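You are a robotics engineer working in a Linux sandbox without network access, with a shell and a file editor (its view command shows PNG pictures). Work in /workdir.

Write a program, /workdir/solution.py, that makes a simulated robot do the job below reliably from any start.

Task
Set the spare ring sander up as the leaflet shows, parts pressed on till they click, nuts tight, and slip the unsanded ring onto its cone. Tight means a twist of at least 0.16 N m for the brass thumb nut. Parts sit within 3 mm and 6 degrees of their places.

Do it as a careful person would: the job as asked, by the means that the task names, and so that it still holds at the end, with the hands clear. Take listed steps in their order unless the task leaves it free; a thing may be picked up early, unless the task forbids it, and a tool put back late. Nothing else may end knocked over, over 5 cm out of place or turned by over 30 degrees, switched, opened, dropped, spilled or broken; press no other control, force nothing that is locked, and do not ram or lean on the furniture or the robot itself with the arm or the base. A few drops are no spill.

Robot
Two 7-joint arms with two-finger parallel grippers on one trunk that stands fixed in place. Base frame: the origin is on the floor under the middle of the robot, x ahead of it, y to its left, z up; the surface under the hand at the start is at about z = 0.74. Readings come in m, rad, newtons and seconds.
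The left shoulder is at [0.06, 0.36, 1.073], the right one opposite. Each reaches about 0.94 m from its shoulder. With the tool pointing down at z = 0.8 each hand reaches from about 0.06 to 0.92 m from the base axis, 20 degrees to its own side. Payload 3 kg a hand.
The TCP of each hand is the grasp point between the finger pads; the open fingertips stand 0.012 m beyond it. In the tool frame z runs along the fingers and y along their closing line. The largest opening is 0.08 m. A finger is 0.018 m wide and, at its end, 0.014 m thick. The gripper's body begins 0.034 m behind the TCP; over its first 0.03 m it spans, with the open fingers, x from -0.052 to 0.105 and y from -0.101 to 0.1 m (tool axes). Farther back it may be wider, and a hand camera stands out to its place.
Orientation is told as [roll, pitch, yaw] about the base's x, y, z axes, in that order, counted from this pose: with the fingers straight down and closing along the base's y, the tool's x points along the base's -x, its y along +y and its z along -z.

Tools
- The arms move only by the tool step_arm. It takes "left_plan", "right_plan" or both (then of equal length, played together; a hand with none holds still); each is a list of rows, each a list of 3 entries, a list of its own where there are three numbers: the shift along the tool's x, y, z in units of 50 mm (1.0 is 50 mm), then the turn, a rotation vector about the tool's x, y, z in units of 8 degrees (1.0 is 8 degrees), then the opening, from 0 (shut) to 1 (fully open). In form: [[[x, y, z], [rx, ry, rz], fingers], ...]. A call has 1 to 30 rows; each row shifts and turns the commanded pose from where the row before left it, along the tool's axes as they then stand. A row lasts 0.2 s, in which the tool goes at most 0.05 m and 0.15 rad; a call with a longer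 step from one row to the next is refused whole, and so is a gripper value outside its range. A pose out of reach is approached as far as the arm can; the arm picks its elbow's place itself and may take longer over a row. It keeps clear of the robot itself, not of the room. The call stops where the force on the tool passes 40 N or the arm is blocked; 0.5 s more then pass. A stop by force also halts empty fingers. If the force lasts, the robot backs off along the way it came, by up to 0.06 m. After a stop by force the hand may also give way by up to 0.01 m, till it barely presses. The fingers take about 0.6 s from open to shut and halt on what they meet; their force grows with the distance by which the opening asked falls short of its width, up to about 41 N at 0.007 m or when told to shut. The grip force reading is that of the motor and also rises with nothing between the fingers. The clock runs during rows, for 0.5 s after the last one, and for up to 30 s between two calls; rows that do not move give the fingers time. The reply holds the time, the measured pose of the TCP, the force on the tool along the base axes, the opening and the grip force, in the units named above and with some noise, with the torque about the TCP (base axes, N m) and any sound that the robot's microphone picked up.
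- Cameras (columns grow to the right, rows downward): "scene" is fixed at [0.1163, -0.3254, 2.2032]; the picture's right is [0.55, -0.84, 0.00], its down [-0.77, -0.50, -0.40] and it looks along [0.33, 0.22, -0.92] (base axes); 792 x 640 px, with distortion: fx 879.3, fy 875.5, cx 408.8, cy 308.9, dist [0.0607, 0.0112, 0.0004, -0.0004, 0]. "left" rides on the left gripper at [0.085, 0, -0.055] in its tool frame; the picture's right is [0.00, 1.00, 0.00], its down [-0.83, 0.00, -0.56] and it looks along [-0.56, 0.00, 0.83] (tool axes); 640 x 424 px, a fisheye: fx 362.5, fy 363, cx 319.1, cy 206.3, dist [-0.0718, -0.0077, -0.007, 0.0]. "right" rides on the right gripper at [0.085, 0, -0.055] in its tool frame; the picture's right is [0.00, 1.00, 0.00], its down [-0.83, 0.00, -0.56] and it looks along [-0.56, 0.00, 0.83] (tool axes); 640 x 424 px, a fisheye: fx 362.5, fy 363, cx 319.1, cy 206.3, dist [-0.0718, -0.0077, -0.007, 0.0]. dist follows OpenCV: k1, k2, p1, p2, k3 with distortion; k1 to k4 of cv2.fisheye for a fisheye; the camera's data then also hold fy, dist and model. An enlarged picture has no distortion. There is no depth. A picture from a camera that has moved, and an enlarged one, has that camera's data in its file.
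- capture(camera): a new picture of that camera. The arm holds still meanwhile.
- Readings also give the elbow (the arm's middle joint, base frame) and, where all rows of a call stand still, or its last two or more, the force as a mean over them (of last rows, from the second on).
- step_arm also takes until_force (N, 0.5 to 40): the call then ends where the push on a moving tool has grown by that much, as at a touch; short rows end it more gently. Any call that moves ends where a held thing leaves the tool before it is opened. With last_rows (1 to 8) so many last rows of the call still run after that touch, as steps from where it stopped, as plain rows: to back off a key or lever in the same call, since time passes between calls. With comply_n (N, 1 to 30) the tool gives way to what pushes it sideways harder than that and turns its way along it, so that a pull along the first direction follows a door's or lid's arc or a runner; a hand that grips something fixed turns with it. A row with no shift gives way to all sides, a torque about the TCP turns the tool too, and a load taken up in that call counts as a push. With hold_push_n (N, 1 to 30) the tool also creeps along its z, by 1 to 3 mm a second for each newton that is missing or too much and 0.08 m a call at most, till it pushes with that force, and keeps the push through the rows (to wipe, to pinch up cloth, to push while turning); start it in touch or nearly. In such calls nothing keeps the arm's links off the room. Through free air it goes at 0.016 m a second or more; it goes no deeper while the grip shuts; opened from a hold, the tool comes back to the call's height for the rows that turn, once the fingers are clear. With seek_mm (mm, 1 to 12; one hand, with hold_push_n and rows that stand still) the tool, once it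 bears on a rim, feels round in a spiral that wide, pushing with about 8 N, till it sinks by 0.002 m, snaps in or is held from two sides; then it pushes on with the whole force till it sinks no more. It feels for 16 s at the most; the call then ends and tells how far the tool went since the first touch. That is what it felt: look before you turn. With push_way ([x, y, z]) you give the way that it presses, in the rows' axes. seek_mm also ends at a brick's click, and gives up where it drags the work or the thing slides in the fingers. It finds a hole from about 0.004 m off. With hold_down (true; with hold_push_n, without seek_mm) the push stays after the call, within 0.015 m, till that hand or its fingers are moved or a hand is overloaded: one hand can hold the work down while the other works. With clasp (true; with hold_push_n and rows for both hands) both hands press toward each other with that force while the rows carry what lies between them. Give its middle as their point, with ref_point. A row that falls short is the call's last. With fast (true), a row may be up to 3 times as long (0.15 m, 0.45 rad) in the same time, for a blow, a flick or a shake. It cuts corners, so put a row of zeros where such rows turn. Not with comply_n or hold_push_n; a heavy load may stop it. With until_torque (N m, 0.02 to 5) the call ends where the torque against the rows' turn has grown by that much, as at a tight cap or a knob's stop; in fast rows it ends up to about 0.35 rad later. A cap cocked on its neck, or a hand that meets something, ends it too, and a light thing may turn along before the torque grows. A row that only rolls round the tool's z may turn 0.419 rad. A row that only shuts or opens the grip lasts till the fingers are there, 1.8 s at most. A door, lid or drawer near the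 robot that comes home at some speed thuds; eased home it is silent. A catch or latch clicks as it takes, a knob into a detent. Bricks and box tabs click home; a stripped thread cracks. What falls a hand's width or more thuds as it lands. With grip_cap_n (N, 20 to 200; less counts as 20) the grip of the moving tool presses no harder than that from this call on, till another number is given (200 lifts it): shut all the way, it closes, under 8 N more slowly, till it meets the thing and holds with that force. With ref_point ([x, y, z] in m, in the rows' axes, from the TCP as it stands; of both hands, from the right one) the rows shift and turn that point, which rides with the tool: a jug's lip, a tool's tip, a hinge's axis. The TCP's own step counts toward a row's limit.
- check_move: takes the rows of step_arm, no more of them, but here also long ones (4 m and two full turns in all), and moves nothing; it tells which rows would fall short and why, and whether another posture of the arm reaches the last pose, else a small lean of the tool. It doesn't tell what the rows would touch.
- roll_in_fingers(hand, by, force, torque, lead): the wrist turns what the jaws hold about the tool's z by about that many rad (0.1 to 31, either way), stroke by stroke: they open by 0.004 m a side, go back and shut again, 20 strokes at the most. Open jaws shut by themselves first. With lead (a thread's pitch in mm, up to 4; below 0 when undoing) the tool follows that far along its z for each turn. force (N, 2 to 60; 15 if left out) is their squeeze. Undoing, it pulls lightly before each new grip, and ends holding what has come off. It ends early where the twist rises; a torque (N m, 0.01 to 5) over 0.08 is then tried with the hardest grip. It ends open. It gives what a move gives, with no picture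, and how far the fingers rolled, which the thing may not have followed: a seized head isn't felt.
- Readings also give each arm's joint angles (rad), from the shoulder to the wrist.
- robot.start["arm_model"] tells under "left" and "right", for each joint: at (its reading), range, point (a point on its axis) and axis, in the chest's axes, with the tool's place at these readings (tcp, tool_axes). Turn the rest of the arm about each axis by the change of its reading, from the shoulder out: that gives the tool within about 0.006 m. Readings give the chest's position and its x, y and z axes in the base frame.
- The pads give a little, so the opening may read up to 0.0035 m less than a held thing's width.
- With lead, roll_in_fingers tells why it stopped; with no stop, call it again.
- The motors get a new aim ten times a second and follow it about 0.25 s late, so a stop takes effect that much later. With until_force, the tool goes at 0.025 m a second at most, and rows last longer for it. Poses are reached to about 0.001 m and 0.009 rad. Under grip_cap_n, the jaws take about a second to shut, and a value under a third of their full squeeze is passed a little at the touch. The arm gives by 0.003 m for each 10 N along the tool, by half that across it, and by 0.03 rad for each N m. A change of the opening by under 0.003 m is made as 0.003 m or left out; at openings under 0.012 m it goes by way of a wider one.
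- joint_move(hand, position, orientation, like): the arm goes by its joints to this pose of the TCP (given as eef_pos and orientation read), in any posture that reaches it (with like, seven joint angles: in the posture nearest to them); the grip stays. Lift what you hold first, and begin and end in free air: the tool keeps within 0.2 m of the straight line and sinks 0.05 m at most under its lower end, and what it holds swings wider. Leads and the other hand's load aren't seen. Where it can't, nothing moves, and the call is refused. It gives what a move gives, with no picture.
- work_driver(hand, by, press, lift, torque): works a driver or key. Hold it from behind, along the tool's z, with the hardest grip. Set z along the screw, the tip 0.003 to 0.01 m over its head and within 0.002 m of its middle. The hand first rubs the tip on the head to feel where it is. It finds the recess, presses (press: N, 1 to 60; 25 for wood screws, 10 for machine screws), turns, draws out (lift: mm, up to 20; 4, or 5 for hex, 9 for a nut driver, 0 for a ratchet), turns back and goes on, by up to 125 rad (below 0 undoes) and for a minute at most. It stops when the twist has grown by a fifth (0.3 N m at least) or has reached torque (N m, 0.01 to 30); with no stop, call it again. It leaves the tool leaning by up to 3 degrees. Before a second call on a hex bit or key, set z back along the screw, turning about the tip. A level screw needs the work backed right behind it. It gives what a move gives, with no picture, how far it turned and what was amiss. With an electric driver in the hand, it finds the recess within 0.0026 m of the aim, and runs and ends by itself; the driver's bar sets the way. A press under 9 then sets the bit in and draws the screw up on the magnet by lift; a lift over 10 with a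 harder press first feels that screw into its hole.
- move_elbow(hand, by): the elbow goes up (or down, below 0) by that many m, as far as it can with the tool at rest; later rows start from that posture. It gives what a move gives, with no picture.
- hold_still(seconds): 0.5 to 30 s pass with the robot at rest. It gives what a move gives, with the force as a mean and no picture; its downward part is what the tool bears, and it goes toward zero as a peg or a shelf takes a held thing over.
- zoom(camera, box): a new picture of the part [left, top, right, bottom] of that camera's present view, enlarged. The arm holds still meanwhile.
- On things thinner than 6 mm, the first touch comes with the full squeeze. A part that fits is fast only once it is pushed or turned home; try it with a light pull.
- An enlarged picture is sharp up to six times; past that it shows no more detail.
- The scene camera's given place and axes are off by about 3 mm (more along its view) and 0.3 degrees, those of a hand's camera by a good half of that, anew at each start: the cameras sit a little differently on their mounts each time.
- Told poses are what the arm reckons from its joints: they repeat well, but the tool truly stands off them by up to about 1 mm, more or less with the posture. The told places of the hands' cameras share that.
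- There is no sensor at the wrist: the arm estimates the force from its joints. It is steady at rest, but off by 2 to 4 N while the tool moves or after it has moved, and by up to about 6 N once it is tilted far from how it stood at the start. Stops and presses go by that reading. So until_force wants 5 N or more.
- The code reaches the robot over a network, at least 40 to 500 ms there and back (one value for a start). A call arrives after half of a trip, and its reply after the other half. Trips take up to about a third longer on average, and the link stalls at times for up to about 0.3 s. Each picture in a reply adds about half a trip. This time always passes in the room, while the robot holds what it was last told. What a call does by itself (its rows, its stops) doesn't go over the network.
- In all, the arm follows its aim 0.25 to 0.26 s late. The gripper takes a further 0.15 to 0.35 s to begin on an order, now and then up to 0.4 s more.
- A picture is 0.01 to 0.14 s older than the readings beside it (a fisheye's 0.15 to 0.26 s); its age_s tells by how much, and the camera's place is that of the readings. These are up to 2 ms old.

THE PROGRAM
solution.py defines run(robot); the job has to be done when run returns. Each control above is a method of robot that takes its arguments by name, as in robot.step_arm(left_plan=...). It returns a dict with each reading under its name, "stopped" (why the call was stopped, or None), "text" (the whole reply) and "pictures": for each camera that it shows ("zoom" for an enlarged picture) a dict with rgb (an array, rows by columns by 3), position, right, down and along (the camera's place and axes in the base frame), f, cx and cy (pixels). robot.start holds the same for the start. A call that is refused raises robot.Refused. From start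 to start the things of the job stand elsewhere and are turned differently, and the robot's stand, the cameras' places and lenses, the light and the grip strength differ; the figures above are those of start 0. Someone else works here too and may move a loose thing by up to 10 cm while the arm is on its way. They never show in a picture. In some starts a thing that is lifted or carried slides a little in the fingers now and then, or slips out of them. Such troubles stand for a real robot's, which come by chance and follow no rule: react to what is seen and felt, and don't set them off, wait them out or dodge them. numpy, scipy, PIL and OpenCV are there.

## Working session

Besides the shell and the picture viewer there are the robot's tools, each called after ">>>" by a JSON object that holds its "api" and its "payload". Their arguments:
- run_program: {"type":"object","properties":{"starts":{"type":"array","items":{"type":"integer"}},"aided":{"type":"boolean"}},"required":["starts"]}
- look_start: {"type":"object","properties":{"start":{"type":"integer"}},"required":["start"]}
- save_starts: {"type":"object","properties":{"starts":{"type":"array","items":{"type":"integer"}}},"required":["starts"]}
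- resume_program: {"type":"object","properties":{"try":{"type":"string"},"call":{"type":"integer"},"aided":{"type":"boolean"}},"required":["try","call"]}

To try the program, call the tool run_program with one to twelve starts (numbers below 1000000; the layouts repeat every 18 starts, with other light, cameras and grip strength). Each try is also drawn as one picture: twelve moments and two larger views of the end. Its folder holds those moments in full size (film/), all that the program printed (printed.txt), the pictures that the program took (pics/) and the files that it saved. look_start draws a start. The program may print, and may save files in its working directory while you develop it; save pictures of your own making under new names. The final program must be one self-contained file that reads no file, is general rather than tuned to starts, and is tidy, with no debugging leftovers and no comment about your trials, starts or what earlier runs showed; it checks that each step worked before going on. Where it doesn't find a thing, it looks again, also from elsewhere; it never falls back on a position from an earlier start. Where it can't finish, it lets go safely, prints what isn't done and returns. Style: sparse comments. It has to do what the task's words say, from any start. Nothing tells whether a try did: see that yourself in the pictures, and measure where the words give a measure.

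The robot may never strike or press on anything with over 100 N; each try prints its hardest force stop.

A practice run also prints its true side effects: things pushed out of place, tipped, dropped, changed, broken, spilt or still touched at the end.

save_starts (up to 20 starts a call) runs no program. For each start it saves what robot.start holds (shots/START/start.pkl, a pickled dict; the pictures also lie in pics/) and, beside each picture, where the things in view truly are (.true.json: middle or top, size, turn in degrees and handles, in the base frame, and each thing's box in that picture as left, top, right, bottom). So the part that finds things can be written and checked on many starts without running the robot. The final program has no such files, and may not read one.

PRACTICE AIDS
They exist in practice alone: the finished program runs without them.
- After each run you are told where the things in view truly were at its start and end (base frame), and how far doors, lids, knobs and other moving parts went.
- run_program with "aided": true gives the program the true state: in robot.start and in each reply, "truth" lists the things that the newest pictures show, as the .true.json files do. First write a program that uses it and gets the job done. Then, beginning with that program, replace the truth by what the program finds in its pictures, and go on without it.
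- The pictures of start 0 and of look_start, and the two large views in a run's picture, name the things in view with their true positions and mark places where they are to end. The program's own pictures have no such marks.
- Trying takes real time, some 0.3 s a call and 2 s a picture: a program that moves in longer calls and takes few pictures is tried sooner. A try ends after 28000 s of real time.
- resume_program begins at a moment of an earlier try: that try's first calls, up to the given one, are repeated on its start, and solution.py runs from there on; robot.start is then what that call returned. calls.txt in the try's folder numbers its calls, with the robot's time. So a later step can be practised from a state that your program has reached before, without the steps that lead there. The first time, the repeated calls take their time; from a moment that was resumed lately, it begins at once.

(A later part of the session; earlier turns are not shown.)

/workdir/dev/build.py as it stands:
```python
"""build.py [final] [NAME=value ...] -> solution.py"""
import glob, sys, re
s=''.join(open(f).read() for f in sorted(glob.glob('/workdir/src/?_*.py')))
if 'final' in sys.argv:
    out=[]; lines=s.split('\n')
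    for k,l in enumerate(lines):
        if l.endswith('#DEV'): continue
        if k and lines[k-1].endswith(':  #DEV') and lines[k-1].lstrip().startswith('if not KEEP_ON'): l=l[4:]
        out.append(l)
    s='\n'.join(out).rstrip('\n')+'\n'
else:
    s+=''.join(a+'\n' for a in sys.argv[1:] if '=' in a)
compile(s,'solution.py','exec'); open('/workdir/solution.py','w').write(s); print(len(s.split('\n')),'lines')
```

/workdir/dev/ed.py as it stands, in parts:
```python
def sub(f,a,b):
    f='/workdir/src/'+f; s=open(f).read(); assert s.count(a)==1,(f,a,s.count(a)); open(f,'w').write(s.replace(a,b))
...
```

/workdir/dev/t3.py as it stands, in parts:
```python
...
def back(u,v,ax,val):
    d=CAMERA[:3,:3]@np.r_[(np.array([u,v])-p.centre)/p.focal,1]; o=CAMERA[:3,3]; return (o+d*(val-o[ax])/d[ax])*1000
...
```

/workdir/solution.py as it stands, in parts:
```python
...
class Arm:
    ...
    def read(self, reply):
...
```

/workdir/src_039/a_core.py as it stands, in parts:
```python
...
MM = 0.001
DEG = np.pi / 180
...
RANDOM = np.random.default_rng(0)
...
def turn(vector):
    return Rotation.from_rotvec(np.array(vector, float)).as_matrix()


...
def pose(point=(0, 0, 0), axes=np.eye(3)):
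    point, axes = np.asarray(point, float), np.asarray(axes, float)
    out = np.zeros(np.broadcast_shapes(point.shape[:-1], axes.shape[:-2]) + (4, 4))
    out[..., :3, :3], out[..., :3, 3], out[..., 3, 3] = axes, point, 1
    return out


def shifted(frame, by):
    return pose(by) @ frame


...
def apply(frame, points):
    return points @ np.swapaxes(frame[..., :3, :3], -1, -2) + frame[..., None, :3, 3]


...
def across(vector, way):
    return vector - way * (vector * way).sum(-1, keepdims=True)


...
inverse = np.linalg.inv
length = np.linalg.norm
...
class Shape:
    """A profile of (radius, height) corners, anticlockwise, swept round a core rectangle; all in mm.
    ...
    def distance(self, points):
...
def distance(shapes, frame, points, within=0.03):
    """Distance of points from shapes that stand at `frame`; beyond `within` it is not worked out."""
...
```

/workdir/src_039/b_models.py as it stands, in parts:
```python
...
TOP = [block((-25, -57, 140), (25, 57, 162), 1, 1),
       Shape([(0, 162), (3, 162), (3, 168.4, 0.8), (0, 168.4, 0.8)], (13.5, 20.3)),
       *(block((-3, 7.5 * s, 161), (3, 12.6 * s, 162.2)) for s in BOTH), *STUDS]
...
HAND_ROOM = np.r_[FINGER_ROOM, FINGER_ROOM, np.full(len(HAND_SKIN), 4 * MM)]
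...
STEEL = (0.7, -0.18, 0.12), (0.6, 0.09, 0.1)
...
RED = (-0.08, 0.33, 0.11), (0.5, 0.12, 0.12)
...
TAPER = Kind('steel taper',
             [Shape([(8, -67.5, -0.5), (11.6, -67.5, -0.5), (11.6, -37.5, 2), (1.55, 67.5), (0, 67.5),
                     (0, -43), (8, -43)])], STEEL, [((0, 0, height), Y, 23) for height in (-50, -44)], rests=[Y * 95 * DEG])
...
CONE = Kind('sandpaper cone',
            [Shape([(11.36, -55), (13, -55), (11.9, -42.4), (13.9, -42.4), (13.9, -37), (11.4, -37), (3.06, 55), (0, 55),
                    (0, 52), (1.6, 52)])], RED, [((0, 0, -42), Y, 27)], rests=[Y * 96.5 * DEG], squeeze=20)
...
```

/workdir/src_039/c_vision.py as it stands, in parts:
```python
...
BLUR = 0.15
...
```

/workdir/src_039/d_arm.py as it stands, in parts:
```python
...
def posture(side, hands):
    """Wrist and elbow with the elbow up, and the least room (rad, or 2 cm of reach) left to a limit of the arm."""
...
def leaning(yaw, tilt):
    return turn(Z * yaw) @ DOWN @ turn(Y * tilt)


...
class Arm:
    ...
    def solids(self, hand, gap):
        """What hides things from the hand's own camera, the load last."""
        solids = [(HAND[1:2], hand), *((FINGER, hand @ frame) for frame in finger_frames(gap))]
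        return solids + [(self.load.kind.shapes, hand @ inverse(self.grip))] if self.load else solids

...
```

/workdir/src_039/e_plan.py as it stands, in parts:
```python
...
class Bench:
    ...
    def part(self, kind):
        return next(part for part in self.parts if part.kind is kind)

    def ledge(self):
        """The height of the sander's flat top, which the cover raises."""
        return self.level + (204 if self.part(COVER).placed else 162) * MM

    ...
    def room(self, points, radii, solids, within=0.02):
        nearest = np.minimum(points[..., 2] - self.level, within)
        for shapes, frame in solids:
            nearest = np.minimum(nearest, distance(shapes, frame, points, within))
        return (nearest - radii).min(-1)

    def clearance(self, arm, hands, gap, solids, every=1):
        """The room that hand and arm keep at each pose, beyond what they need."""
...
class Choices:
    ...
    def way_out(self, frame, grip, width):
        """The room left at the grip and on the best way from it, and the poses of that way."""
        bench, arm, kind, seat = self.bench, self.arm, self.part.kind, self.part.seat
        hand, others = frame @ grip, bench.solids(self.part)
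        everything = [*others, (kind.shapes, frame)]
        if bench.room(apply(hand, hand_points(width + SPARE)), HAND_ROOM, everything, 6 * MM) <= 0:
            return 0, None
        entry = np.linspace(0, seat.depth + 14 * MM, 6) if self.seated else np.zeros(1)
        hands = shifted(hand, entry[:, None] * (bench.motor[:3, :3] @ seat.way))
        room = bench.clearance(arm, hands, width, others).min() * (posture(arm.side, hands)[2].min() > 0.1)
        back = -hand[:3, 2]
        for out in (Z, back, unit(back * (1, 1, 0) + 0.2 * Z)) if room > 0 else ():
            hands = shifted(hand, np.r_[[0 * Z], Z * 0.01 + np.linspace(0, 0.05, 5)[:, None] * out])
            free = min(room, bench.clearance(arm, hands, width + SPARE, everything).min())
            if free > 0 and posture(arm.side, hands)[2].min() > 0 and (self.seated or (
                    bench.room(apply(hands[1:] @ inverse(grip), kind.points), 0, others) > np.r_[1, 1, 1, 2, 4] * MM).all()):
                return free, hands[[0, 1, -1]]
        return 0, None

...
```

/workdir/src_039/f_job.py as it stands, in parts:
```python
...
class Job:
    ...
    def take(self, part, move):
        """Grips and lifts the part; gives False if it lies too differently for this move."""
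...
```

```bash
cd /workdir; python dev/build.py final; python -m pyflakes solution.py 2>&1 | head; grep -n "DEV\|log(\|STATE\|KEEP_ON\|open(\|truth" solution.py; awk 'length>125' solution.py | wc -l; awk 'length>120' solution.py | wc -l; sed -n 60,530p solution.py | awk '/^# -+ the things/{skip=1} /^# -+ /{if($0!~/the things/)skip=0} !skip'
```

```text
1851 lines
python3.13: No module named pyflakes
465:        light = np.log(cv2.GaussianBlur(self.rgb, (0, 0), 0.8) + 6)
15
29
length = np.linalg.norm


# ---------------------------------------------------------------- shapes

class Shape:
    """A profile of (radius, height) corners, anticlockwise, swept round a core rectangle; all in mm.

    With no core it is a turned part. A corner's third number rounds it or, below 0, bevels it."""

    def __init__(self, corners, core=(0, 0), at=(0, 0, 0), axes=np.eye(3), seen=True):
        profile, self.sharp = [], []
        for k, (*corner, ease) in enumerate((*corner, 0)[:3] for corner in corners):
            back, on = (unit(np.subtract(corners[j][:2], corner)) for j in (k - 1, (k + 1) % len(corners)))
            for angle in np.linspace(0, np.pi / 2, 5 if ease > 0 else 2 if ease else 1):
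                profile.append(corner + abs(ease) * (back * (1 - np.sin(angle)) + on * (1 - np.cos(angle))))
                self.sharp.append(ease <= 0)
        self.profile, self.core = np.array(profile) * MM, np.array(core) * MM
        self.frame, self.seen = pose(np.array(at) * MM, axes), seen
        self.inner = self.profile[:, 0] <= -self.core.min()
        radius, (low, high) = self.profile[:, 0].max(), np.sort(self.profile[:, 1])[[0, -1]]
        middle = apply(self.frame, np.array([[0, 0, (low + high) / 2]]))[0]
        half = np.abs(axes) @ np.r_[self.core + radius, (high - low) / 2]
        self.low, self.high = middle - half, middle + half

    def distance(self, points):
        local = (points - self.frame[:3, 3]) @ self.frame[:3, :3]
        off = np.abs(local[..., :2]) - self.core
        radius = np.hypot(*np.moveaxis(np.maximum(off, 0), -1, 0)) + np.minimum(off.max(-1), 0)
        height = local[..., 2]
        nearest, inside = np.full(height.shape, np.inf), np.zeros(height.shape, bool)
        for k, (r, h) in enumerate(self.profile):
            if self.inner[k] and self.inner[k - 1]:
                continue
            dr, dh = self.profile[k - 1] - (r, h)
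            a, b = radius - r, height - h
            along = np.clip((a * dr + b * dh) / (dr * dr + dh * dh), 0, 1)
            nearest = np.minimum(nearest, (a - along * dr) ** 2 + (b - along * dh) ** 2)
            if dh:
                inside ^= ((b >= 0) != (b >= dh)) & (a < b * dr / dh)
        return np.where(inside, -1, 1) * np.sqrt(nearest)

    def outline(self, radius, step):
        """Points of the core's rim and their outward normals, about `step` apart at that radius."""
        bases, normals = [], []
        corners = self.core * [(1, 1), (-1, 1), (-1, -1), (1, -1)]
        for k in range(4):
            count = int(np.ceil(max(radius, 0) * np.pi / 2 / step))
            angle = (k + (np.arange(count) + 0.5) / max(count, 1)) * np.pi / 2
            side = corners[(k + 1) % 4] - corners[k]
            share = (np.arange(n := int(np.ceil(length(side) / step))) + 0.5) / max(n, 1)
            angle = np.r_[angle, np.full(n, (k + 1) * np.pi / 2)]
            bases.append(corners[k] + np.r_[np.zeros(count), share][:, None] * side)
            normals.append(np.c_[np.cos(angle), np.sin(angle)])
        return np.vstack(bases), np.vstack(normals)

    def skin(self, step):
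        points = []
        for k in range(len(self.profile)):
            if not (self.inner[k] and self.inner[k - 1]):
                count = int(np.ceil(length(self.profile[k] - self.profile[k - 1]) / step))
                for radius, height in np.linspace(self.profile[k], self.profile[k - 1], count, endpoint=False):
                    if radius >= 0 and radius + self.core.max() > 0:
                        bases, normals = self.outline(radius, step)
                        points.append(np.c_[bases + radius * normals, np.full(len(bases), height)])
        return apply(self.frame, np.vstack(points))

    def edges(self, eye, step):
        """Points and tangents of the creases, and of the contours seen from `eye`."""
        eye = (eye - self.frame[:3, 3]) @ self.frame[:3, :3]

        def facing(k, bases, normals):
            (r0, h0), (r1, h1) = self.profile[k - 1], self.profile[k % len(self.profile)]
            return (h1 - h0) * ((normals * (bases - eye[:2])).sum(1) + r0) - (r1 - r0) * (h0 - eye[2])

        found = []
        fine_bases, fine_normals = self.outline(0.02, 0.0012)
        for k in np.flatnonzero(~self.inner):
            (r0, h0), (r1, h1) = self.profile[k - 1], self.profile[k]
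            bases, normals = self.outline(r1, step)
            keep = self.sharp[k] | (facing(k, bases, normals) * facing(k + 1, bases, normals) < 0)
            level = np.ones(keep.sum())
            found.append((np.c_[(bases + r1 * normals)[keep], h1 * level],
                          np.c_[normals[keep, ::-1] * (-1, 1), 0 * level]))
            if not self.inner[k - 1]:
                side = facing(k, fine_bases, fine_normals)
                for i in np.flatnonzero(side * np.roll(side, 1) < 0):
                    share = side[i] / (side[i] - side[i - 1])
                    normal = unit(fine_normals[i] + share * (fine_normals[i - 1] - fine_normals[i]))
                    found.append(line(np.r_[fine_bases[i] + r0 * normal, h0],
                                      np.r_[fine_bases[i] + r1 * normal, h1], step))
        points, tangents = (np.vstack(each) for each in zip(*found))
        return apply(self.frame, points), tangents @ self.frame[:3, :3].T


class Lines:
    """Edges, as chains of points in mm, of something whose body is not modelled."""
    seen, low, high = True, np.full(3, np.inf), np.full(3, -np.inf)

    def __init__(self, *chains):
        self.chains = [np.array(chain, float) * MM for chain in chains]

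    def skin(self, step):
        return np.zeros((0, 3))

    def edges(self, eye, step):
        found = [line(*ends, step) for chain in self.chains for ends in zip(chain, chain[1:])]
        return tuple(np.vstack(each) for each in zip(*found))


def line(start, end, step):
    count = max(1, round(length(end - start) / step))
    share = (np.arange(count)[:, None] + 0.5) / count
    return start + share * (end - start), np.tile(unit(end - start), (count, 1))


def block(one, other, corner=0.0, top=0.0, bottom=0.0, **more):
    x, y, z = np.abs(np.subtract(one, other)) / 2
    return Shape([(-x - y, -z), (corner, -z, bottom), (corner, z, top), (-x - y, z)],
                 (x - corner, y - corner), np.add(one, other) / 2, **more)


def tube(radius, bore, width, bevel=0.6, bore_bevel=0.8):
    half = width / 2
    return Shape([(bore, -half, -bore_bevel), (radius, -half, -bevel), (radius, half, -bevel), (bore, half, -bore_bevel)])


def circle(middle, radius):
    return [np.add(middle, (radius * np.cos(angle), radius * np.sin(angle), 0)) for angle in np.arange(21) * 18 * DEG]


def patch(place, level, radius):
    return np.vstack([circle((*place[:2], level), radius * share)[::3] for share in (0.2, 0.6, 1)])


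def skin(shapes, step):
    return np.vstack([shape.skin(step) for shape in shapes])


def distance(shapes, frame, points, within=0.03):
    """Distance of points from shapes that stand at `frame`; beyond `within` it is not worked out."""
    local = (points.reshape(-1, 3) - frame[:3, 3]) @ frame[:3, :3]
    out = np.full(len(local), within)
    low, high = local.min(0, initial=np.inf) - within, local.max(0, initial=-np.inf) + within
    for shape in shapes:
        if (shape.low < high).all() and (shape.high > low).all():
            near = ((local > shape.low - within) & (local < shape.high + within)).all(1)
            if near.any():
                out[near] = np.minimum(out[near], shape.distance(local[near]))
    return out.reshape(points.shape[:-1])


# ---------------------------------------------------------------- pictures

CAMERA = pose((0.085, 0, -0.055), np.c_[Y, (-0.8267, 0, -0.5627), (-0.5627, 0, 0.8267)])
BLUR = 0.15


class Picture:
    def __init__(self, data):
        self.rgb = np.asarray(data['rgb'], np.float32)
        self.told = pose(data['position'], Rotation.from_matrix(
            np.c_[data['right'], data['down'], data['along']]).as_matrix())
        self.focal = np.array([data['f'], data.get('fy', data['f'])])
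        self.centre = np.array([data['cx'], data['cy']])
        self.fisheye = data['dist'] if data.get('model') == 'fisheye' else None
        self.frame = self.told
        self.hiders = []

    def project(self, points):
        """Pixels of points given in the camera's axes."""
        flat, depth = points[..., :2], points[..., 2:]
        if self.fisheye is None:
            return flat / np.maximum(depth, 1e-4) * self.focal + self.centre
        angle = np.arctan2(length(flat, axis=-1, keepdims=True), depth)
        angle = np.minimum(angle, 1.2)
        bent = angle * (1 + sum(k * angle ** (2 * i + 2) for i, k in enumerate(self.fisheye)))
        return unit(flat) * bent * self.focal + self.centre

    def pixels(self, points):
        return self.project(apply(inverse(self.frame), points))

    def holds(self, pixels, margin=3):
        return ((pixels > margin) & (pixels < np.array(self.rgb.shape[1::-1]) - 1 - margin)).all(-1)

    def colours(self, pixels, image=None):
        pixels = pixels.astype(np.float32)
        return cv2.remap(self.rgb if image is None else image, pixels[..., 0], pixels[..., 1],
                         cv2.INTER_LINEAR, borderMode=cv2.BORDER_REPLICATE)

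    def likeness(self, colours):
        """How much each pixel looks like a colour, or like one of several, from 0 to 1."""
        light = np.log(cv2.GaussianBlur(self.rgb, (0, 0), 0.8) + 6)
        tints = np.dstack([light.mean(2), light[..., 0] - light[..., 1], light[..., 2] - light[..., 1]])
        warmth = tints[..., 1] - tints[..., 2]
        low, high = np.percentile(warmth, (65, 95))
        wood = np.median(tints[(warmth >= low) & (warmth <= high)], axis=0)
        misses = [(((tints - wood - tint) / spread) ** 2).sum(2) for tint, spread in np.reshape(colours, (-1, 2, 3))]
        return (1 / (1 + np.min(misses, 0) ** 2 / 4)).astype(np.float32)

    def uncovered(self, solids):
        """1 at the pixels that none of the solids covers."""
        free = np.ones(self.rgb.shape[:2], np.float32)
        for shapes, frame in [*solids, *self.hiders]:
            points = apply(inverse(self.frame) @ frame, skin(shapes, 5 * MM))
            pixels = self.project(points)
            shown = self.holds(pixels, -60) & (points[:, 2] > 0.01)
            for pixel, span in zip(pixels[shown], length(points[shown], axis=1)):
                cv2.circle(free, pixel.astype(int).tolist(), int(1 + 4 * MM * self.focal[0] / span), 0, -1)
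        return free


def edge_maps(picture, solids, scale):
    """For eight directions, how plainly an edge runs that way near each pixel of the shrunk picture."""
    def shrunk(image):
        return cv2.resize(image, None, fx=scale, fy=scale, interpolation=cv2.INTER_AREA)

    small = shrunk(np.sqrt(picture.rgb + 8) * 16)
    down, right = np.gradient(cv2.GaussianBlur(small - 0.5 * small.mean(2, keepdims=True), (0, 0), 0.7), axis=(0, 1))
    slopes = np.array([length(down * np.cos(angle) - right * np.sin(angle), axis=2) for angle in np.arange(8) * np.pi / 8])
    slopes = np.maximum(slopes - np.roll(slopes, 4, 0), 0) * (slopes / (slopes.max(0) + 1e-6)) ** 4
    maps = np.array([cv2.GaussianBlur(cv2.dilate(each / (each + 3), np.ones((3, 3))), (0, 0), 1) for each in slopes])
    free = shrunk(picture.uncovered(solids))
    return (maps - maps.mean(0)) * free + 0.1 * (1 - free)


def guesses(pictures, kind, place, solids):
    """Rough frames of a part within 3 cm of a place on the bench, best first; its edges are tried in every turn."""
    cell = kind.size / 25 + 0.3 * MM
    xs = np.arange(-0.03, 0.03, cell)
    offsets = np.stack(np.meshgrid(xs, xs, np.arange(0, 0.022, 2 * cell)), -1).reshape(-1, 3)
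    frames = [kind.standing(axes, place) for axes in kind.postures]
    scores = np.zeros((len(frames), len(offsets)), np.float32) - 3 * offsets[:, 2]
    for picture in pictures:
        middle, eye = frames[0][None, :3, 3], picture.frame[:3, 3]
        scale = min(1, length(middle - eye) / picture.focal[0] / cell * 1.5)
        shifts = np.round((picture.pixels(middle + offsets) - picture.pixels(middle)) * scale).astype(int)
        pad, maps = np.abs(shifts).max(), edge_maps(picture, solids, scale)
        size = np.array(maps.shape[:0:-1])
        maps = np.pad(maps, ((0, 0), (2 * pad, 2 * pad), (2 * pad, 2 * pad)))
        for score, frame in zip(scores, frames):
            points, tangents = shown_edges(kind.shapes, (inverse(frame) @ picture.frame)[:3, 3], kind.size / 6)
            pixels = picture.pixels(apply(frame, points))
            along = picture.pixels(apply(frame, points + 1e-4 * tangents)) - pixels
            ways = np.round(np.arctan2(along[:, 1], along[:, 0]) * 8 / np.pi).astype(int) % 8
            corners = np.clip(pixels * scale, -pad, size + pad - 1).astype(int) + pad
            met = sum(maps[way, v:v + 2 * pad + 1, u:u + 2 * pad + 1] for way, (u, v) in zip(ways, corners))
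            score += met[shifts[:, 1] + pad, shifts[:, 0] + pad] / (len(points) + 25)
    found = []
    for k in np.argsort(-scores.max(1)):
        frame = shifted(frames[k], offsets[scores[k].argmax()])
        points = apply(frame, kind.points)
        lying_so = sum(other[2, :3] @ frame[2, :3] > 0.99 for other in found)
        if len(found) < max(8, 2 * len(kind.rests)) and lying_so < max(2, 6 // len(kind.rests)) and all(
                distance(kind.shapes, other, points).max() > 2 * cell for other in found):
            found.append(frame)
    return found
```

```bash
cd /workdir; grep -n '.\{121,\}' src/[a-f]_*.py | grep -v '#DEV$'; python - <<'E'
import ast,collections,re
s=open('/workdir/solution.py').read(); t=ast.parse(s)
names=collections.Counter(re.findall(r'[A-Za-z_]\w*',s))
for n in ast.walk(t):
    if isinstance(n,(ast.FunctionDef,ast.ClassDef)) and names[n.name]<2: print('unused def',n.name)
    if isinstance(n,ast.Name) and isinstance(n.ctx,ast.Store) and names[n.id]<2: print('unused',n.id,n.lineno)
    if isinstance(n,ast.Attribute) and isinstance(n.ctx,ast.Store) and names[n.attr]<2: print('unused attr',n.attr,n.lineno)
for f in ast.walk(t):
    if isinstance(f,ast.FunctionDef):
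        st={n.id for n in ast.walk(f) if isinstance(n,ast.Name) and isinstance(n.ctx,ast.Store)}|{a.arg for a in f.args.args}
        ld={n.id for n in ast.walk(f) if isinstance(n,ast.Name) and isinstance(n.ctx,ast.Load)}
        if st-ld-{'_','self'}: print(f.name,st-ld-{'_','self'})
E
```

```text
src/a_core.py:184:    return Shape([(bore, -half, -bore_bevel), (radius, -half, -bevel), (radius, half, -bevel), (bore, half, -bore_bevel)])
src/b_models.py:154:                     ((0, 0, 0), X, 26), ((0, 0, 7), X, 26), ((0, 0, 0), Z, 32), ((-5, 0, 0), Z, 32), ((0, 0, 0), Y, 40),
src/b_models.py:163:                 ((0, 0, 6), X, 46.8), ((0, 0, -8), X, 46.8), *(((0, 32 * t, 6 * u - 3), X, 46.8) for t in BOTH for u in BOTH),
src/b_models.py:174:           [Shape([(-120, -18), (11, -18, 5), (11, 18, 0.8), (8.2, 18, 0.8), (8.2, -15.5, 3), (-120, -15.5)], (44, 59))],
src/b_models.py:179:                     (0, -43), (8, -43)])], STEEL, [((0, 0, height), Y, 23) for height in (-50, -44)], rests=[Y * 95 * DEG])
src/b_models.py:182:            [Shape([(11.36, -55), (13, -55), (11.9, -42.4), (13.9, -42.4), (13.9, -37), (11.4, -37), (3.06, 55), (0, 55),
src/c_vision.py:70:    slopes = np.array([length(down * np.cos(angle) - right * np.sin(angle), axis=2) for angle in np.arange(8) * np.pi / 8])
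src/c_vision.py:280:    values, share = fit([sight(picture) for picture in pictures], np.r_[sigma, [BLUR] * 3] * np.repeat([MM, DEG, MM], 3))
src/c_vision.py:292:        seen = [each.holds(each.pixels(points)) & in_view(points, each.frame[:3, 3], solids + each.hiders, 0) for each in pictures]
src/c_vision.py:293:        alike = np.vstack([each.colours(each.pixels(points[None]), likeness) for each, likeness in zip(pictures, likenesses)])
src/d_arm.py:168:            step = give @ (wanted * way + self.force - idle) * 0.85 + across(start + aside - self.pose[:3, 3], way) * 0.6
src/e_plan.py:103:        vias += [[*out, upright(start), upright(goal), *back[::-1]] for out, back in itertools.product(*map(exits, ends))]
src/e_plan.py:113:                if all((self.laden(arm, hands[k::4], gaps) >= needed[k::4]).all() for k in (2, 0, 1, 3) if k < len(hands)):
src/e_plan.py:154:            if posture(arm.side, ends)[2].min() > 0.3 and self.clearance(arm, shifted(ends, -off), gap, self.solids(part)).min() > -slack:
src/e_plan.py:187:        costs = 1.5 * lean[rows, columns] ** 2 + 3 * np.maximum(0, 0.6 - reach) + (0 if held else kind.costs[columns] / 2)
src/e_plan.py:213:            clash = self.bench.room(apply(self.frames[rows] @ self.grips[columns], points), HAND_ROOM[some], solids, 5 * MM) <= 0
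src/e_plan.py:232:                    bench.room(apply(hands[1:] @ inverse(grip), kind.points), 0, others) > np.r_[1, 1, 1, 2, 4] * MM).all()):
src/e_plan.py:288:            puts = [Choices(bench, take.arm, part, frames, extra=costs[:, None] + np.where(take.best < np.inf, 0.5 * k, np.inf))
src/e_plan.py:327:        room = np.min([distance(shapes, frame, places + Z * height, 0.1) for shapes, frame in tall for height in (0, 0.06)], 0)
src/e_plan.py:355:        path = (tip + trials[:, 3:] * np.cross(Z, way) - back * way)[:, None] + np.linspace(0, 1, 4)[:, None] * (shift + 5 * MM * way)
src/e_plan.py:364:        costs = slant ** 2 + lean ** 2 + 2 * np.maximum(0, overhang) + 3 * np.maximum(0, 0.6 - reach) + 60 * np.abs(trials[:, 3])
src/e_plan.py:372:            trials = np.r_[trials[best], trials[best].repeat(12, 0) + RANDOM.normal(size=(144, 4)) * limits * (1, 1, 0.5, 3) * spread]
src/e_plan.py:384:        take = Choices(bench, arm, taper, taper.frame @ TAPER.twins, extra=8 * (1 - TAPER.grips[:, 2, 2]) + 60 * (TAPER.grips[:, 2, 3] + 0.06))
src/f_job.py:80:                fits = [locate(self.overview, LEAFLET_RIM, frame, sigma, hiders=solids, step=8 * MM) for frame in frames]
src/f_job.py:118:        return sorted(found, key=lambda each: (part.hint is not None and 2 * min(0.2, length((each[1] - part.hint)[:2]))) - each[0])
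src/f_job.py:139:            if part.hint[2] > bench.ledge() and distance(TOP[:1], bench.motor, np.r_[part.hint[:2], bench.level + 0.15][None])[0] < 0.02:
src/f_job.py:396:        corners = np.array([(x, 7 * MM * (part.kind in (TAPER, CONE)), z) for x in (-9 * MM, 9 * MM) for z in (-2 * MM, 12 * MM)])
src/f_job.py:423:            hand = pose(middle, turn(np.cross(out, Z) * lean * DEG) @ leaning(np.arctan2(out[1], out[0]) - arm.side * 45 * DEG, 0))
src/f_job.py:433:            force = 15 if part.presses < 3 else 60  # a light squeeze spares the thread, but may slip once the nut is down
unused def run
guesses {'score'}
skin {'step'}
edges {'eye'}
```

```bash
cd /workdir; sed -n '/^def guesses/,$p' src/c_vision.py | sed -n '32,$p'
```

```text
def spot(views, half, low, high, yaws, cell=3 * MM):
    """Patches of that half size on the level plane between two corners: (score, place, yaw), best first.
    `views` are (picture, likeness, uncovered)."""
    rim = 12 * MM
    pad = int(length(half + rim) / cell) + 1
    xs, ys = (np.arange(-pad, (high[k] - low[k]) / cell + pad) * cell + low[k] for k in (0, 1))
    grid = np.stack(np.broadcast_arrays(xs[:, None], ys, low[2]), -1)
    met, seen = np.zeros((2, *grid.shape[:2]), np.float32)
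    for picture, likeness, free in views:
        pixels = picture.pixels(grid)
        steep = unit(picture.frame[:3, 3] - grid)[..., 2]
        weight = picture.holds(pixels) * picture.colours(pixels, free) * steep ** 4
        met, seen = met + weight * picture.colours(pixels, likeness), seen + weight
    share = (met / (seen + 0.02)).astype(np.float32)
    around = np.stack(np.meshgrid(*[np.arange(-pad, pad + 1) * cell] * 2, indexing='ij'), -1)
    scores = []
    for yaw in yaws:
        beyond = (np.abs(around @ turn(Z * yaw)[:2, :2]) - half).max(-1)
        inside, outside = beyond < 0, (beyond > cell) & (beyond < rim + cell)
        scores.append(cv2.filter2D(share, -1, inside / inside.sum() - outside / outside.sum())[pad:-pad, pad:-pad])
    best = np.max(scores, axis=0)
    size = 2 * int(max(half) / cell) + 5
    peaks = np.argwhere((best >= cv2.dilate(best, np.ones((size, size)))) & (best > 0.12))
    found = [(best[i, j], grid[i + pad, j + pad], yaws[np.argmax([score[i, j] for score in scores])]) for i, j in peaks]
    return sorted(found, key=lambda each: -each[0])


def label_upright(picture, frame):
    """The capacitor's frame, turned so that its print stands upright on the -x face; None if no print shows."""
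    label = np.zeros((50, 68), np.float32)
    for words, rows in (('8 uF', np.s_[3:23]), ('450 V', np.s_[32:47])):
        drawn = cv2.putText(np.zeros((80, 300), np.uint8), words, (5, 70), cv2.FONT_HERSHEY_SIMPLEX, 2, 255, 5)
        left, top, width, height = cv2.boundingRect(drawn)
        label[rows, 4:64] = cv2.resize(drawn[top:top + height, left:left + width], label[rows, 4:64].shape[::-1],
                                       interpolation=cv2.INTER_AREA)
    face = np.stack(np.broadcast_arrays(-13, np.arange(17, -17, -0.4), np.arange(18, -12, -0.4)[:, None]), -1) * MM

    def strokes(image):
        return cv2.GaussianBlur(image, (0, 0), 1.2) - cv2.GaussianBlur(image, (0, 0), 5)

    def match(frame):
        if unit(picture.frame[:3, 3] - frame[:3, 3] + 13 * MM * frame[:3, 0]) @ frame[:3, 0] > -0.12:
            return 0
        image = picture.colours(picture.pixels(apply(frame, face))).mean(2)
        return cv2.matchTemplate(strokes(image), strokes(label), cv2.TM_CCOEFF_NORMED).max()

    options = [frame @ pose(axes=turn(axis * np.pi)) for axis in (0 * X, X, Y, Z)]
    scores = [match(option) for option in options]
    log('label', scores); STATE['label'] = scores  #DEV
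    return options[np.argmax(scores)] if max(scores) > 0.35 else None


def in_view(points, eye, solids, margin):
    """Which points no solid hides from `eye`, or comes within `margin` of hiding."""
    ways, spans = unit(eye - points), length(eye - points, axis=1)
    gone, clear = np.full(len(points), 0.6 * MM), np.ones(len(points), bool)
    while (going := np.flatnonzero(clear & (gone < np.minimum(spans, 0.25)))).size:
        ahead = points[going] + ways[going] * gone[going, None]
        room = np.full(len(going), 0.03)
        for shapes, frame in solids:
            room = np.minimum(room, distance(shapes, frame, ahead))
        clear[going] = room > np.minimum(margin, 0.1 * gone[going] - 0.2 * MM)
        gone[going] += np.maximum(room + 0.5 * MM, np.minimum(0.4 * gone[going], 2 * MM))
    return clear


def shown_edges(shapes, eye, step):
    points, tangents = (np.vstack(each) for each in zip(*(shape.edges(eye, step) for shape in shapes if shape.seen)))
    keep = in_view(points, eye, [(shapes, np.eye(4))], -0.15 * MM)
    return points[keep], tangents[keep]


class Sight:
    """A solid in a picture; `place` gives its frame and the camera's from the unknowns of a fit."""

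    def __init__(self, picture, shapes, place, hiders=(), step=1.5 * MM):
        self.picture, self.shapes, self.place, self.step = picture, shapes, place, step
        self.hiders = [*hiders, *picture.hiders]

    def edges(self, frame, camera):
        points, tangents = shown_edges(self.shapes, (inverse(frame) @ camera)[:3, 3], self.step)
        keep = self.picture.holds(self.picture.project(apply(inverse(camera) @ frame, points)))
        keep[keep] = in_view(apply(frame, points[keep]), camera[:3, 3], self.hiders, 0.001)
        return points[keep], tangents[keep]

    def measure(self, unknowns, spread):
        """For each edge point: its motion per unknown, and the offsets (m) and strengths of edges near it."""
        def pixels(points, values):
            frame, camera = self.place(values)
            return self.picture.project(apply(inverse(camera) @ frame, points))

        frame, camera = self.place(unknowns)
        points, tangents = self.edges(frame, camera)
        if not len(points):
            return np.zeros((0, len(unknowns))), np.zeros((0, 6)), np.zeros((0, 6)), np.zeros(0)
        at = pixels(points, unknowns)
        along = unit(pixels(points + 1e-4 * tangents, unknowns) - at)
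        normal = along[:, ::-1] * (1, -1)
        pixel = length(apply(frame, points) - camera[:3, 3], axis=1) / self.picture.focal[0]
        motion = np.zeros((len(points), len(unknowns)))
        for k in np.flatnonzero(spread):
            moved = pixels(points, unknowns + 1e-5 * (np.arange(len(unknowns)) == k)) - at
            motion[:, k] = (moved * normal).sum(1) * pixel / 1e-5
        reach = int(np.clip(2.5 * np.median(length(motion * spread, axis=1) / pixel), 12, 200))
        steps = np.arange(-reach, reach + 1)
        strips = sum(self.picture.colours((at + side * along)[:, None] + steps[:, None] * normal[:, None])
                     for side in (-3, -1.5, 0, 1.5, 3)) / 5
        strips = cv2.GaussianBlur(np.sqrt(strips + 8) * 16, (7, 1), 1.0)
        change = (strips[:, 2:] - strips[:, :-2]) / 2
        grey = change.mean(2)
        slope = np.sqrt(grey ** 2 + 3 * ((change - grey[..., None]) ** 2).sum(2))
        before, here, after = slope[:, :-2], slope[:, 1:-1], slope[:, 2:]
        peaks = np.where((here > before) & (here >= after), here ** 2 / (here ** 2 + 4), 0)
        offsets = steps[2:-2] + 0.5 * (after - before) / np.maximum(2 * here - before - after, 1e-6)
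        best = np.argsort(-peaks * (1 - 0.3 * np.abs(steps[2:-2]) / reach), axis=1)[:, :6]
        offsets, peaks = (np.take_along_axis(each, best, 1) for each in (offsets, peaks))
        return motion, np.clip(offsets, -reach, reach) * pixel[:, None], peaks, pixel


def fit(sights, sigma, rounds=3):
    """The unknowns that lay the solids' edges on those of the pictures, and the share of edges met."""
    sigma = np.array(sigma, float)
    stiffness = np.maximum(sigma, 1e-9) ** -2.0
    unknowns, spread = np.zeros(len(sigma)), sigma
    for stage in range(rounds + 1):
        motion, offsets, strengths, pixel = (
            np.concatenate(each) for each in zip(*(sight.measure(unknowns, spread) for sight in sights)))
        if len(motion) < 12:
            return unknowns, 0.0
        wander, fine = np.median(length(motion * spread, axis=1)), np.maximum(0.12 * MM, 1.2 * pixel)

        def best(steps, slack, count, every=1):
            miss = ((steps @ motion[::every].T)[..., None] - offsets[::every]) / slack[::every, None]
            met = (strengths[::every] / (1 + miss.astype(np.float32) ** 2)).max(2).mean(1)
            return steps[np.argsort(0.004 * (unknowns + steps) ** 2 @ stiffness - met)[:count]]

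        steps = np.zeros((1, len(sigma)))
        if stage < rounds:
            trials = RANDOM.normal(size=(1200, len(sigma))) * spread
            steps = np.r_[steps, best(trials, np.maximum(0.2 * wander, pixel), 20, len(motion) // 200 + 1)]
        for loose in np.geomspace(max(1, 0.3 * wander / np.median(fine)), 1, 7):
            miss = offsets - (steps @ motion.T)[..., None]
            trust = strengths / (1 + (miss / (loose * fine[:, None])) ** 2) ** 2
            pick = trust.argmax(2)[..., None]
            miss, trust = (np.take_along_axis(each, pick, 2)[..., 0] for each in (miss, trust))
            weight = trust / (loose * fine) ** 2 * min(1, 40 * len(sights) / len(motion))
            steps += np.linalg.solve(motion.T * weight[:, None] @ motion + np.diag(stiffness),
                                     ((weight * miss) @ motion - (unknowns + steps) * stiffness)[..., None])[..., 0]
        step = best(steps, 1.5 * fine, 1)[0]
        unknowns, spread = unknowns + step, spread * 0.4
    miss = (offsets - (motion @ step)[:, None]) / np.maximum(0.35 * MM, 1.5 * pixel)[:, None]
    return unknowns, float((strengths * (np.abs(miss) < 1)).max(1).mean())


def locate(pictures, shapes, frame, sigma, about=None, hiders=(), step=1.5 * MM):
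    """Fits a solid near `frame`; sigma gives its freedom in mm and degrees along and round the axes of `about`.

    Its size is left a little free, as edges never lie quite where they seem to."""
    about = pose(frame[:3, 3]) if about is None else about
    rest = inverse(about) @ frame
    points = skin(shapes, 0.02)
    middle, half = (points.mean(0), np.ptp(points, axis=0) / 2) if len(points) else (0 * Z, np.ones(3))

    def place(values):
        swell = values[6:] / half
        return about @ nudge(values) @ rest @ pose(-middle * swell, np.diag(1 + swell))

    def sight(picture):
        return Sight(picture, shapes, lambda values: (place(values), picture.frame), hiders, step)

    values, share = fit([sight(picture) for picture in pictures], np.r_[sigma, [BLUR] * 3] * np.repeat([MM, DEG, MM], 3))
    audit(pictures, shapes, about @ nudge(values) @ rest, values, share, sigma)  #DEV
    return about @ nudge(values) @ rest, share


def recognise(pictures, kind, place, solids):
    """The share of edges seen and the frame of the best match for a part near a place on the bench."""
    loose, likenesses = kind.size / MM / 12, [each.likeness(kind.colour) for each in pictures]

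    def shown(frame):
        """1 if the pictures show enough of that place, and show it in the part's colour; else less."""
        points = apply(frame, kind.points[::len(kind.points) // 40 + 1])
        seen = [each.holds(each.pixels(points)) & in_view(points, each.frame[:3, 3], solids + each.hiders, 0) for each in pictures]
        alike = np.vstack([each.colours(each.pixels(points[None]), likeness) for each, likeness in zip(pictures, likenesses)])
        return min(1, np.mean(seen) / 0.6) * np.interp((alike * seen).sum() / (np.sum(seen) + 1), (0.08, 0.2), (0.6, 1))

    def lift(frame):
        return apply(frame, kind.points)[:, 2].min() - place[2]

    def tried(guess):
        """The fit from a guess, and its merit: the more edges it explains while resting on the bench, the better."""
        frame, share = locate(pictures, kind.shapes, guess, [1 + loose] * 3 + [5] * 3, hiders=solids)
        count = sum(len(Sight(each, kind.shapes, None, solids).edges(frame, each.frame)[0]) for each in pictures)
        return count * (share - 0.4 - min(0.08, 0.015 * abs(lift(frame)) / MM)), share * shown(frame), frame

    def refined(found):
        for _ in range(2):
            found = max(found, tried(found[2]), key=lambda each: each[0])
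        return found

    fits = sorted(map(tried, guesses(pictures, kind, place, solids)), key=lambda each: -each[0])
    _, share, frame = max(map(refined, fits[:3]), key=lambda each: each[0])
    if lift(frame) < 4 * MM:
        level = kind.lying(frame, place[2])
        needed = share * np.interp(apart(frame, level)[1] / DEG, (6, 17), (0.7, 1))
        level, level_share = max((locate(pictures, kind.shapes, level, (loose, loose, 0.6, 0, 0, 2), hiders=solids)
                                  for _ in range(3)), key=lambda each: each[1])
        frame = level if level_share > needed else frame
    singly = [locate([each], kind.shapes, frame, [0.7] * 3 + [1] * 3, hiders=solids)[1] for each in pictures]
    return np.mean(singly) * shown(frame), shifted(frame, Z * max(0, -lift(frame) - MM))
```

```bash
cd /workdir/dev; cp ../solution.py /tmp/final_before.py; cat > e2.py <<'E'
from ed import *
sub('a_core.py','''    return Shape([(bore, -half, -bore_bevel), (radius, -half, -bevel), (radius, half, -bevel), (bore, half, -bore_bevel)])''',
'''    return Shape([(bore, -half, -bore_bevel), (radius, -half, -bevel),
                  (radius, half, -bevel), (bore, half, -bore_bevel)])''')
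sub('b_models.py','''((0, 0, 0), Z, 32), ((-5, 0, 0), Z, 32), ((0, 0, 0), Y, 40),
                     *(((6.5''','''((0, 0, 0), Z, 32), ((-5, 0, 0), Z, 32),
                     ((0, 0, 0), Y, 40), *(((6.5''')
sub('b_models.py','''((0, 0, -8), X, 46.8), *(((0, 32''','''((0, 0, -8), X, 46.8),
                 *(((0, 32''')
sub('b_models.py','''(8.2, -15.5, 3), (-120, -15.5)], (44, 59))],''','''(8.2, -15.5, 3), (-120, -15.5)],
                  (44, 59))],''')
sub('b_models.py','''(0, -43), (8, -43)])], STEEL, [((0''','''(0, -43), (8, -43)])],
             STEEL, [((0''')
sub('b_models.py','''(11.4, -37), (3.06, 55), (0, 55),
                    (0, 52), (1.6, 52)])], RED,''','''(11.4, -37), (3.06, 55),
                    (0, 55), (0, 52), (1.6, 52)])],
            RED,''')
sub('c_vision.py','''right * np.sin(angle), axis=2) for angle in''','''right * np.sin(angle), axis=2)
                       for angle in''')
sub('c_vision.py','''for picture in pictures], np.r_[sigma, [BLUR]''','''for picture in pictures],
                        np.r_[sigma, [BLUR]''')
sub('c_vision.py','''solids + each.hiders, 0) for each in pictures]''','''solids + each.hiders, 0)
                for each in pictures]''')
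sub('c_vision.py','''likeness) for each, likeness in zip(pictures, likenesses)])''','''likeness)
                           for each, likeness in zip(pictures, likenesses)])''')
sub('d_arm.py','''step = give @ (wanted * way + self.force - idle) * 0.85 + across(start + aside - self.pose[:3, 3], way) * 0.6''',
'''step = (give @ (wanted * way + self.force - idle) * 0.85
                    + across(start + aside - self.pose[:3, 3], way) * 0.6)''')
sub('e_plan.py','''*back[::-1]] for out, back in''','''*back[::-1]]
                 for out, back in''')
sub('e_plan.py','''needed[k::4]).all() for k in (2, 0''','''needed[k::4]).all()
                       for k in (2, 0''')
sub('e_plan.py','''            if posture(arm.side, ends)[2].min() > 0.3 and self.clearance(arm, shifted(ends, -off), gap, self.solids(part)).min() > -slack:''',
'''            if (posture(arm.side, ends)[2].min() > 0.3
                    and self.clearance(arm, shifted(ends, -off), gap, self.solids(part)).min() > -slack):''')
sub('e_plan.py','''3 * np.maximum(0, 0.6 - reach) + (0 if held else kind.costs[columns] / 2)''','''3 * np.maximum(0, 0.6 - reach)
        costs += 0 if held else kind.costs[columns] / 2''')
sub('e_plan.py','''            clash = self.bench.room(apply(self.frames[rows] @ self.grips[columns], points), HAND_ROOM[some], solids, 5 * MM) <= 0''',
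'''            points = apply(self.frames[rows] @ self.grips[columns], points)
            clash = self.bench.room(points, HAND_ROOM[some], solids, 5 * MM) <= 0''')
sub('e_plan.py','''            if free > 0 and posture(arm.side, hands)[2].min() > 0 and (self.seated or (
                    bench.room(apply(hands[1:] @ inverse(grip), kind.points), 0, others) > np.r_[1, 1, 1, 2, 4] * MM).all()):
                return free, hands[[0, 1, -1]]''','''            if free > 0 and posture(arm.side, hands)[2].min() > 0:
                load = apply(hands[1:] @ inverse(grip), kind.points)
                if self.seated or (bench.room(load, 0, others) > np.r_[1, 1, 1, 2, 4] * MM).all():
                    return free, hands[[0, 1, -1]]''')
sub('e_plan.py','''part, frames, extra=costs[:, None] + np.where(take.best''','''part, frames,
                            extra=costs[:, None] + np.where(take.best''')
sub('e_plan.py','''places + Z * height, 0.1) for shapes, frame in tall''','''places + Z * height, 0.1)
                       for shapes, frame in tall''')
sub('e_plan.py','''        path = (tip + trials[:, 3:] * np.cross(Z, way) - back * way)[:, None] + np.linspace(0, 1, 4)[:, None] * (shift + 5 * MM * way)''',
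'''        starts = tip + trials[:, 3:] * np.cross(Z, way) - back * way
        path = starts[:, None] + np.linspace(0, 1, 4)[:, None] * (shift + 5 * MM * way)''')
sub('e_plan.py','''        costs = slant ** 2 + lean ** 2 + 2 * np.maximum(0, overhang) + 3 * np.maximum(0, 0.6 - reach) + 60 * np.abs(trials[:, 3])''',
'''        costs = (slant ** 2 + lean ** 2 + 2 * np.maximum(0, overhang) + 3 * np.maximum(0, 0.6 - reach)
                 + 60 * np.abs(trials[:, 3]))''')
sub('e_plan.py','''            trials = np.r_[trials[best], trials[best].repeat(12, 0) + RANDOM.normal(size=(144, 4)) * limits * (1, 1, 0.5, 3) * spread]''',
'''            scatter = RANDOM.normal(size=(144, 4)) * limits * (1, 1, 0.5, 3) * spread
            trials = np.r_[trials[best], trials[best].repeat(12, 0) + scatter]''')
sub('e_plan.py','''TAPER.twins, extra=8 * (1''','''TAPER.twins,
                       extra=8 * (1''')
sub('f_job.py','''hiders=solids, step=8 * MM) for frame in frames]''','''hiders=solids, step=8 * MM)
                        for frame in frames]''')
sub('f_job.py','''        return sorted(found, key=lambda each: (part.hint is not None and 2 * min(0.2, length((each[1] - part.hint)[:2]))) - each[0])''',
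'''        if part.hint is None:
            return sorted(found, key=lambda each: -each[0])
        return sorted(found, key=lambda each: 2 * min(0.2, length((each[1] - part.hint)[:2])) - each[0])''')
sub('f_job.py','''            if part.hint[2] > bench.ledge() and distance(TOP[:1], bench.motor, np.r_[part.hint[:2], bench.level + 0.15][None])[0] < 0.02:''',
'''            below = np.r_[part.hint[:2], bench.level + 0.15]
            if part.hint[2] > bench.ledge() and distance(TOP[:1], bench.motor, below[None])[0] < 0.02:''')
sub('f_job.py','''(TAPER, CONE)), z) for x in''','''(TAPER, CONE)), z)
                            for x in''')
sub('f_job.py','''            hand = pose(middle, turn(np.cross(out, Z) * lean * DEG) @ leaning(np.arctan2(out[1], out[0]) - arm.side * 45 * DEG, 0))''',
'''            yaw = np.arctan2(out[1], out[0]) - arm.side * 45 * DEG
            hand = pose(middle, turn(np.cross(out, Z) * lean * DEG) @ leaning(yaw, 0))''')
sub('f_job.py','''# a light squeeze spares the thread, but may slip once the nut is down''','''# a light squeeze spares the thread but may slip at the end''')
E
python e2.py; cd ..; python dev/build.py final; awk 'length>120' solution.py; python dev/build.py "KEEP_ON=False" "LIMIT=8000"; cd dev; export OMP_NUM_THREADS=1 OPENBLAS_NUM_THREADS=1; timeout 500 python mock.py 7 | tail -3
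```

```text
1879 lines
1955 lines
7 done [1, 1, 1, 1, 1, 1, 1, 1, 1, 1, 1, 1, 1, 1] sim 930 calls 277 pics 92 cpu 80
```

```bash
cd /workdir; cp -r src src_040; python dev/build.py final; cp solution.py dev/final_040.py; tail -n 62 solution.py
```

```text
1879 lines
        elif proud < 4 * MM and (part.fast or seat.fork is None):
            return True
        elif part.kind is CAPACITOR:
            self.read_label(part)
            if part.frame[2, 2] < 0 or part.presses > 2 or proud > (4 if part.presses else 7.5) * MM:
                part.placed, self.sites = False, []
            else:
                self.press(part)
        elif seat.fork is None:
            part.placed, self.sites = False, []
        elif proud < 2.5 * MM + part.presses * 0.5 * MM and (not seat.detent or part.presses > 2 and proud < MM):
            return True
        else:
            self.press(part)
        return False

    def mount(self, part):
        for _ in range(30):
            if part.searches > 2:
                break
            try:
                if held := self.arms[0].load:
                    self.put_away(self.arms[0])
                    if held.seat.pocket is None:  # it may have been misjudged
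                        held.hint = held.frame[:3, 3]
                        self.find(held)
                for lost in sorted(self.bench.parts, key=lambda each: each.kind is not PAN):
                    if lost.frame is None and (lost is part or not lost.searches):
                        self.find(lost)
                if not part.placed:
                    self.carry(part)
                elif self.secure(part):
                    part.done, part.frame = True, self.bench.motor @ part.seat.frame
                    return
            except (Trouble, self.robot.Refused) as trouble:
                print(f'{part.kind.name}: {trouble}')
        raise Trouble(f'the {part.kind.name} could not be fitted')

    def finish(self):
        for arm in self.arms:
            for _ in range(3):
                if arm.load:
                    with suppress(Trouble):
                        self.put_away(arm)
            self.park(arm)


def run(robot):
    job = Job(robot)
    try:
        job.survey()
        for part in job.bench.parts:
            job.mount(part)
    except Exception as trouble:
        print('Stopped:', trouble)
    try:
        job.finish()
    except (Trouble, robot.Refused) as trouble:
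        print('Could not clear the hands:', trouble)
    left = [part.kind.name for part in job.bench.parts if not part.done]
    left += ['a click fit that came loose'] * job.sprung()
    print('Not done: ' + ', '.join(left) if left else 'The sander is set up and the ring is on its cone.')
```

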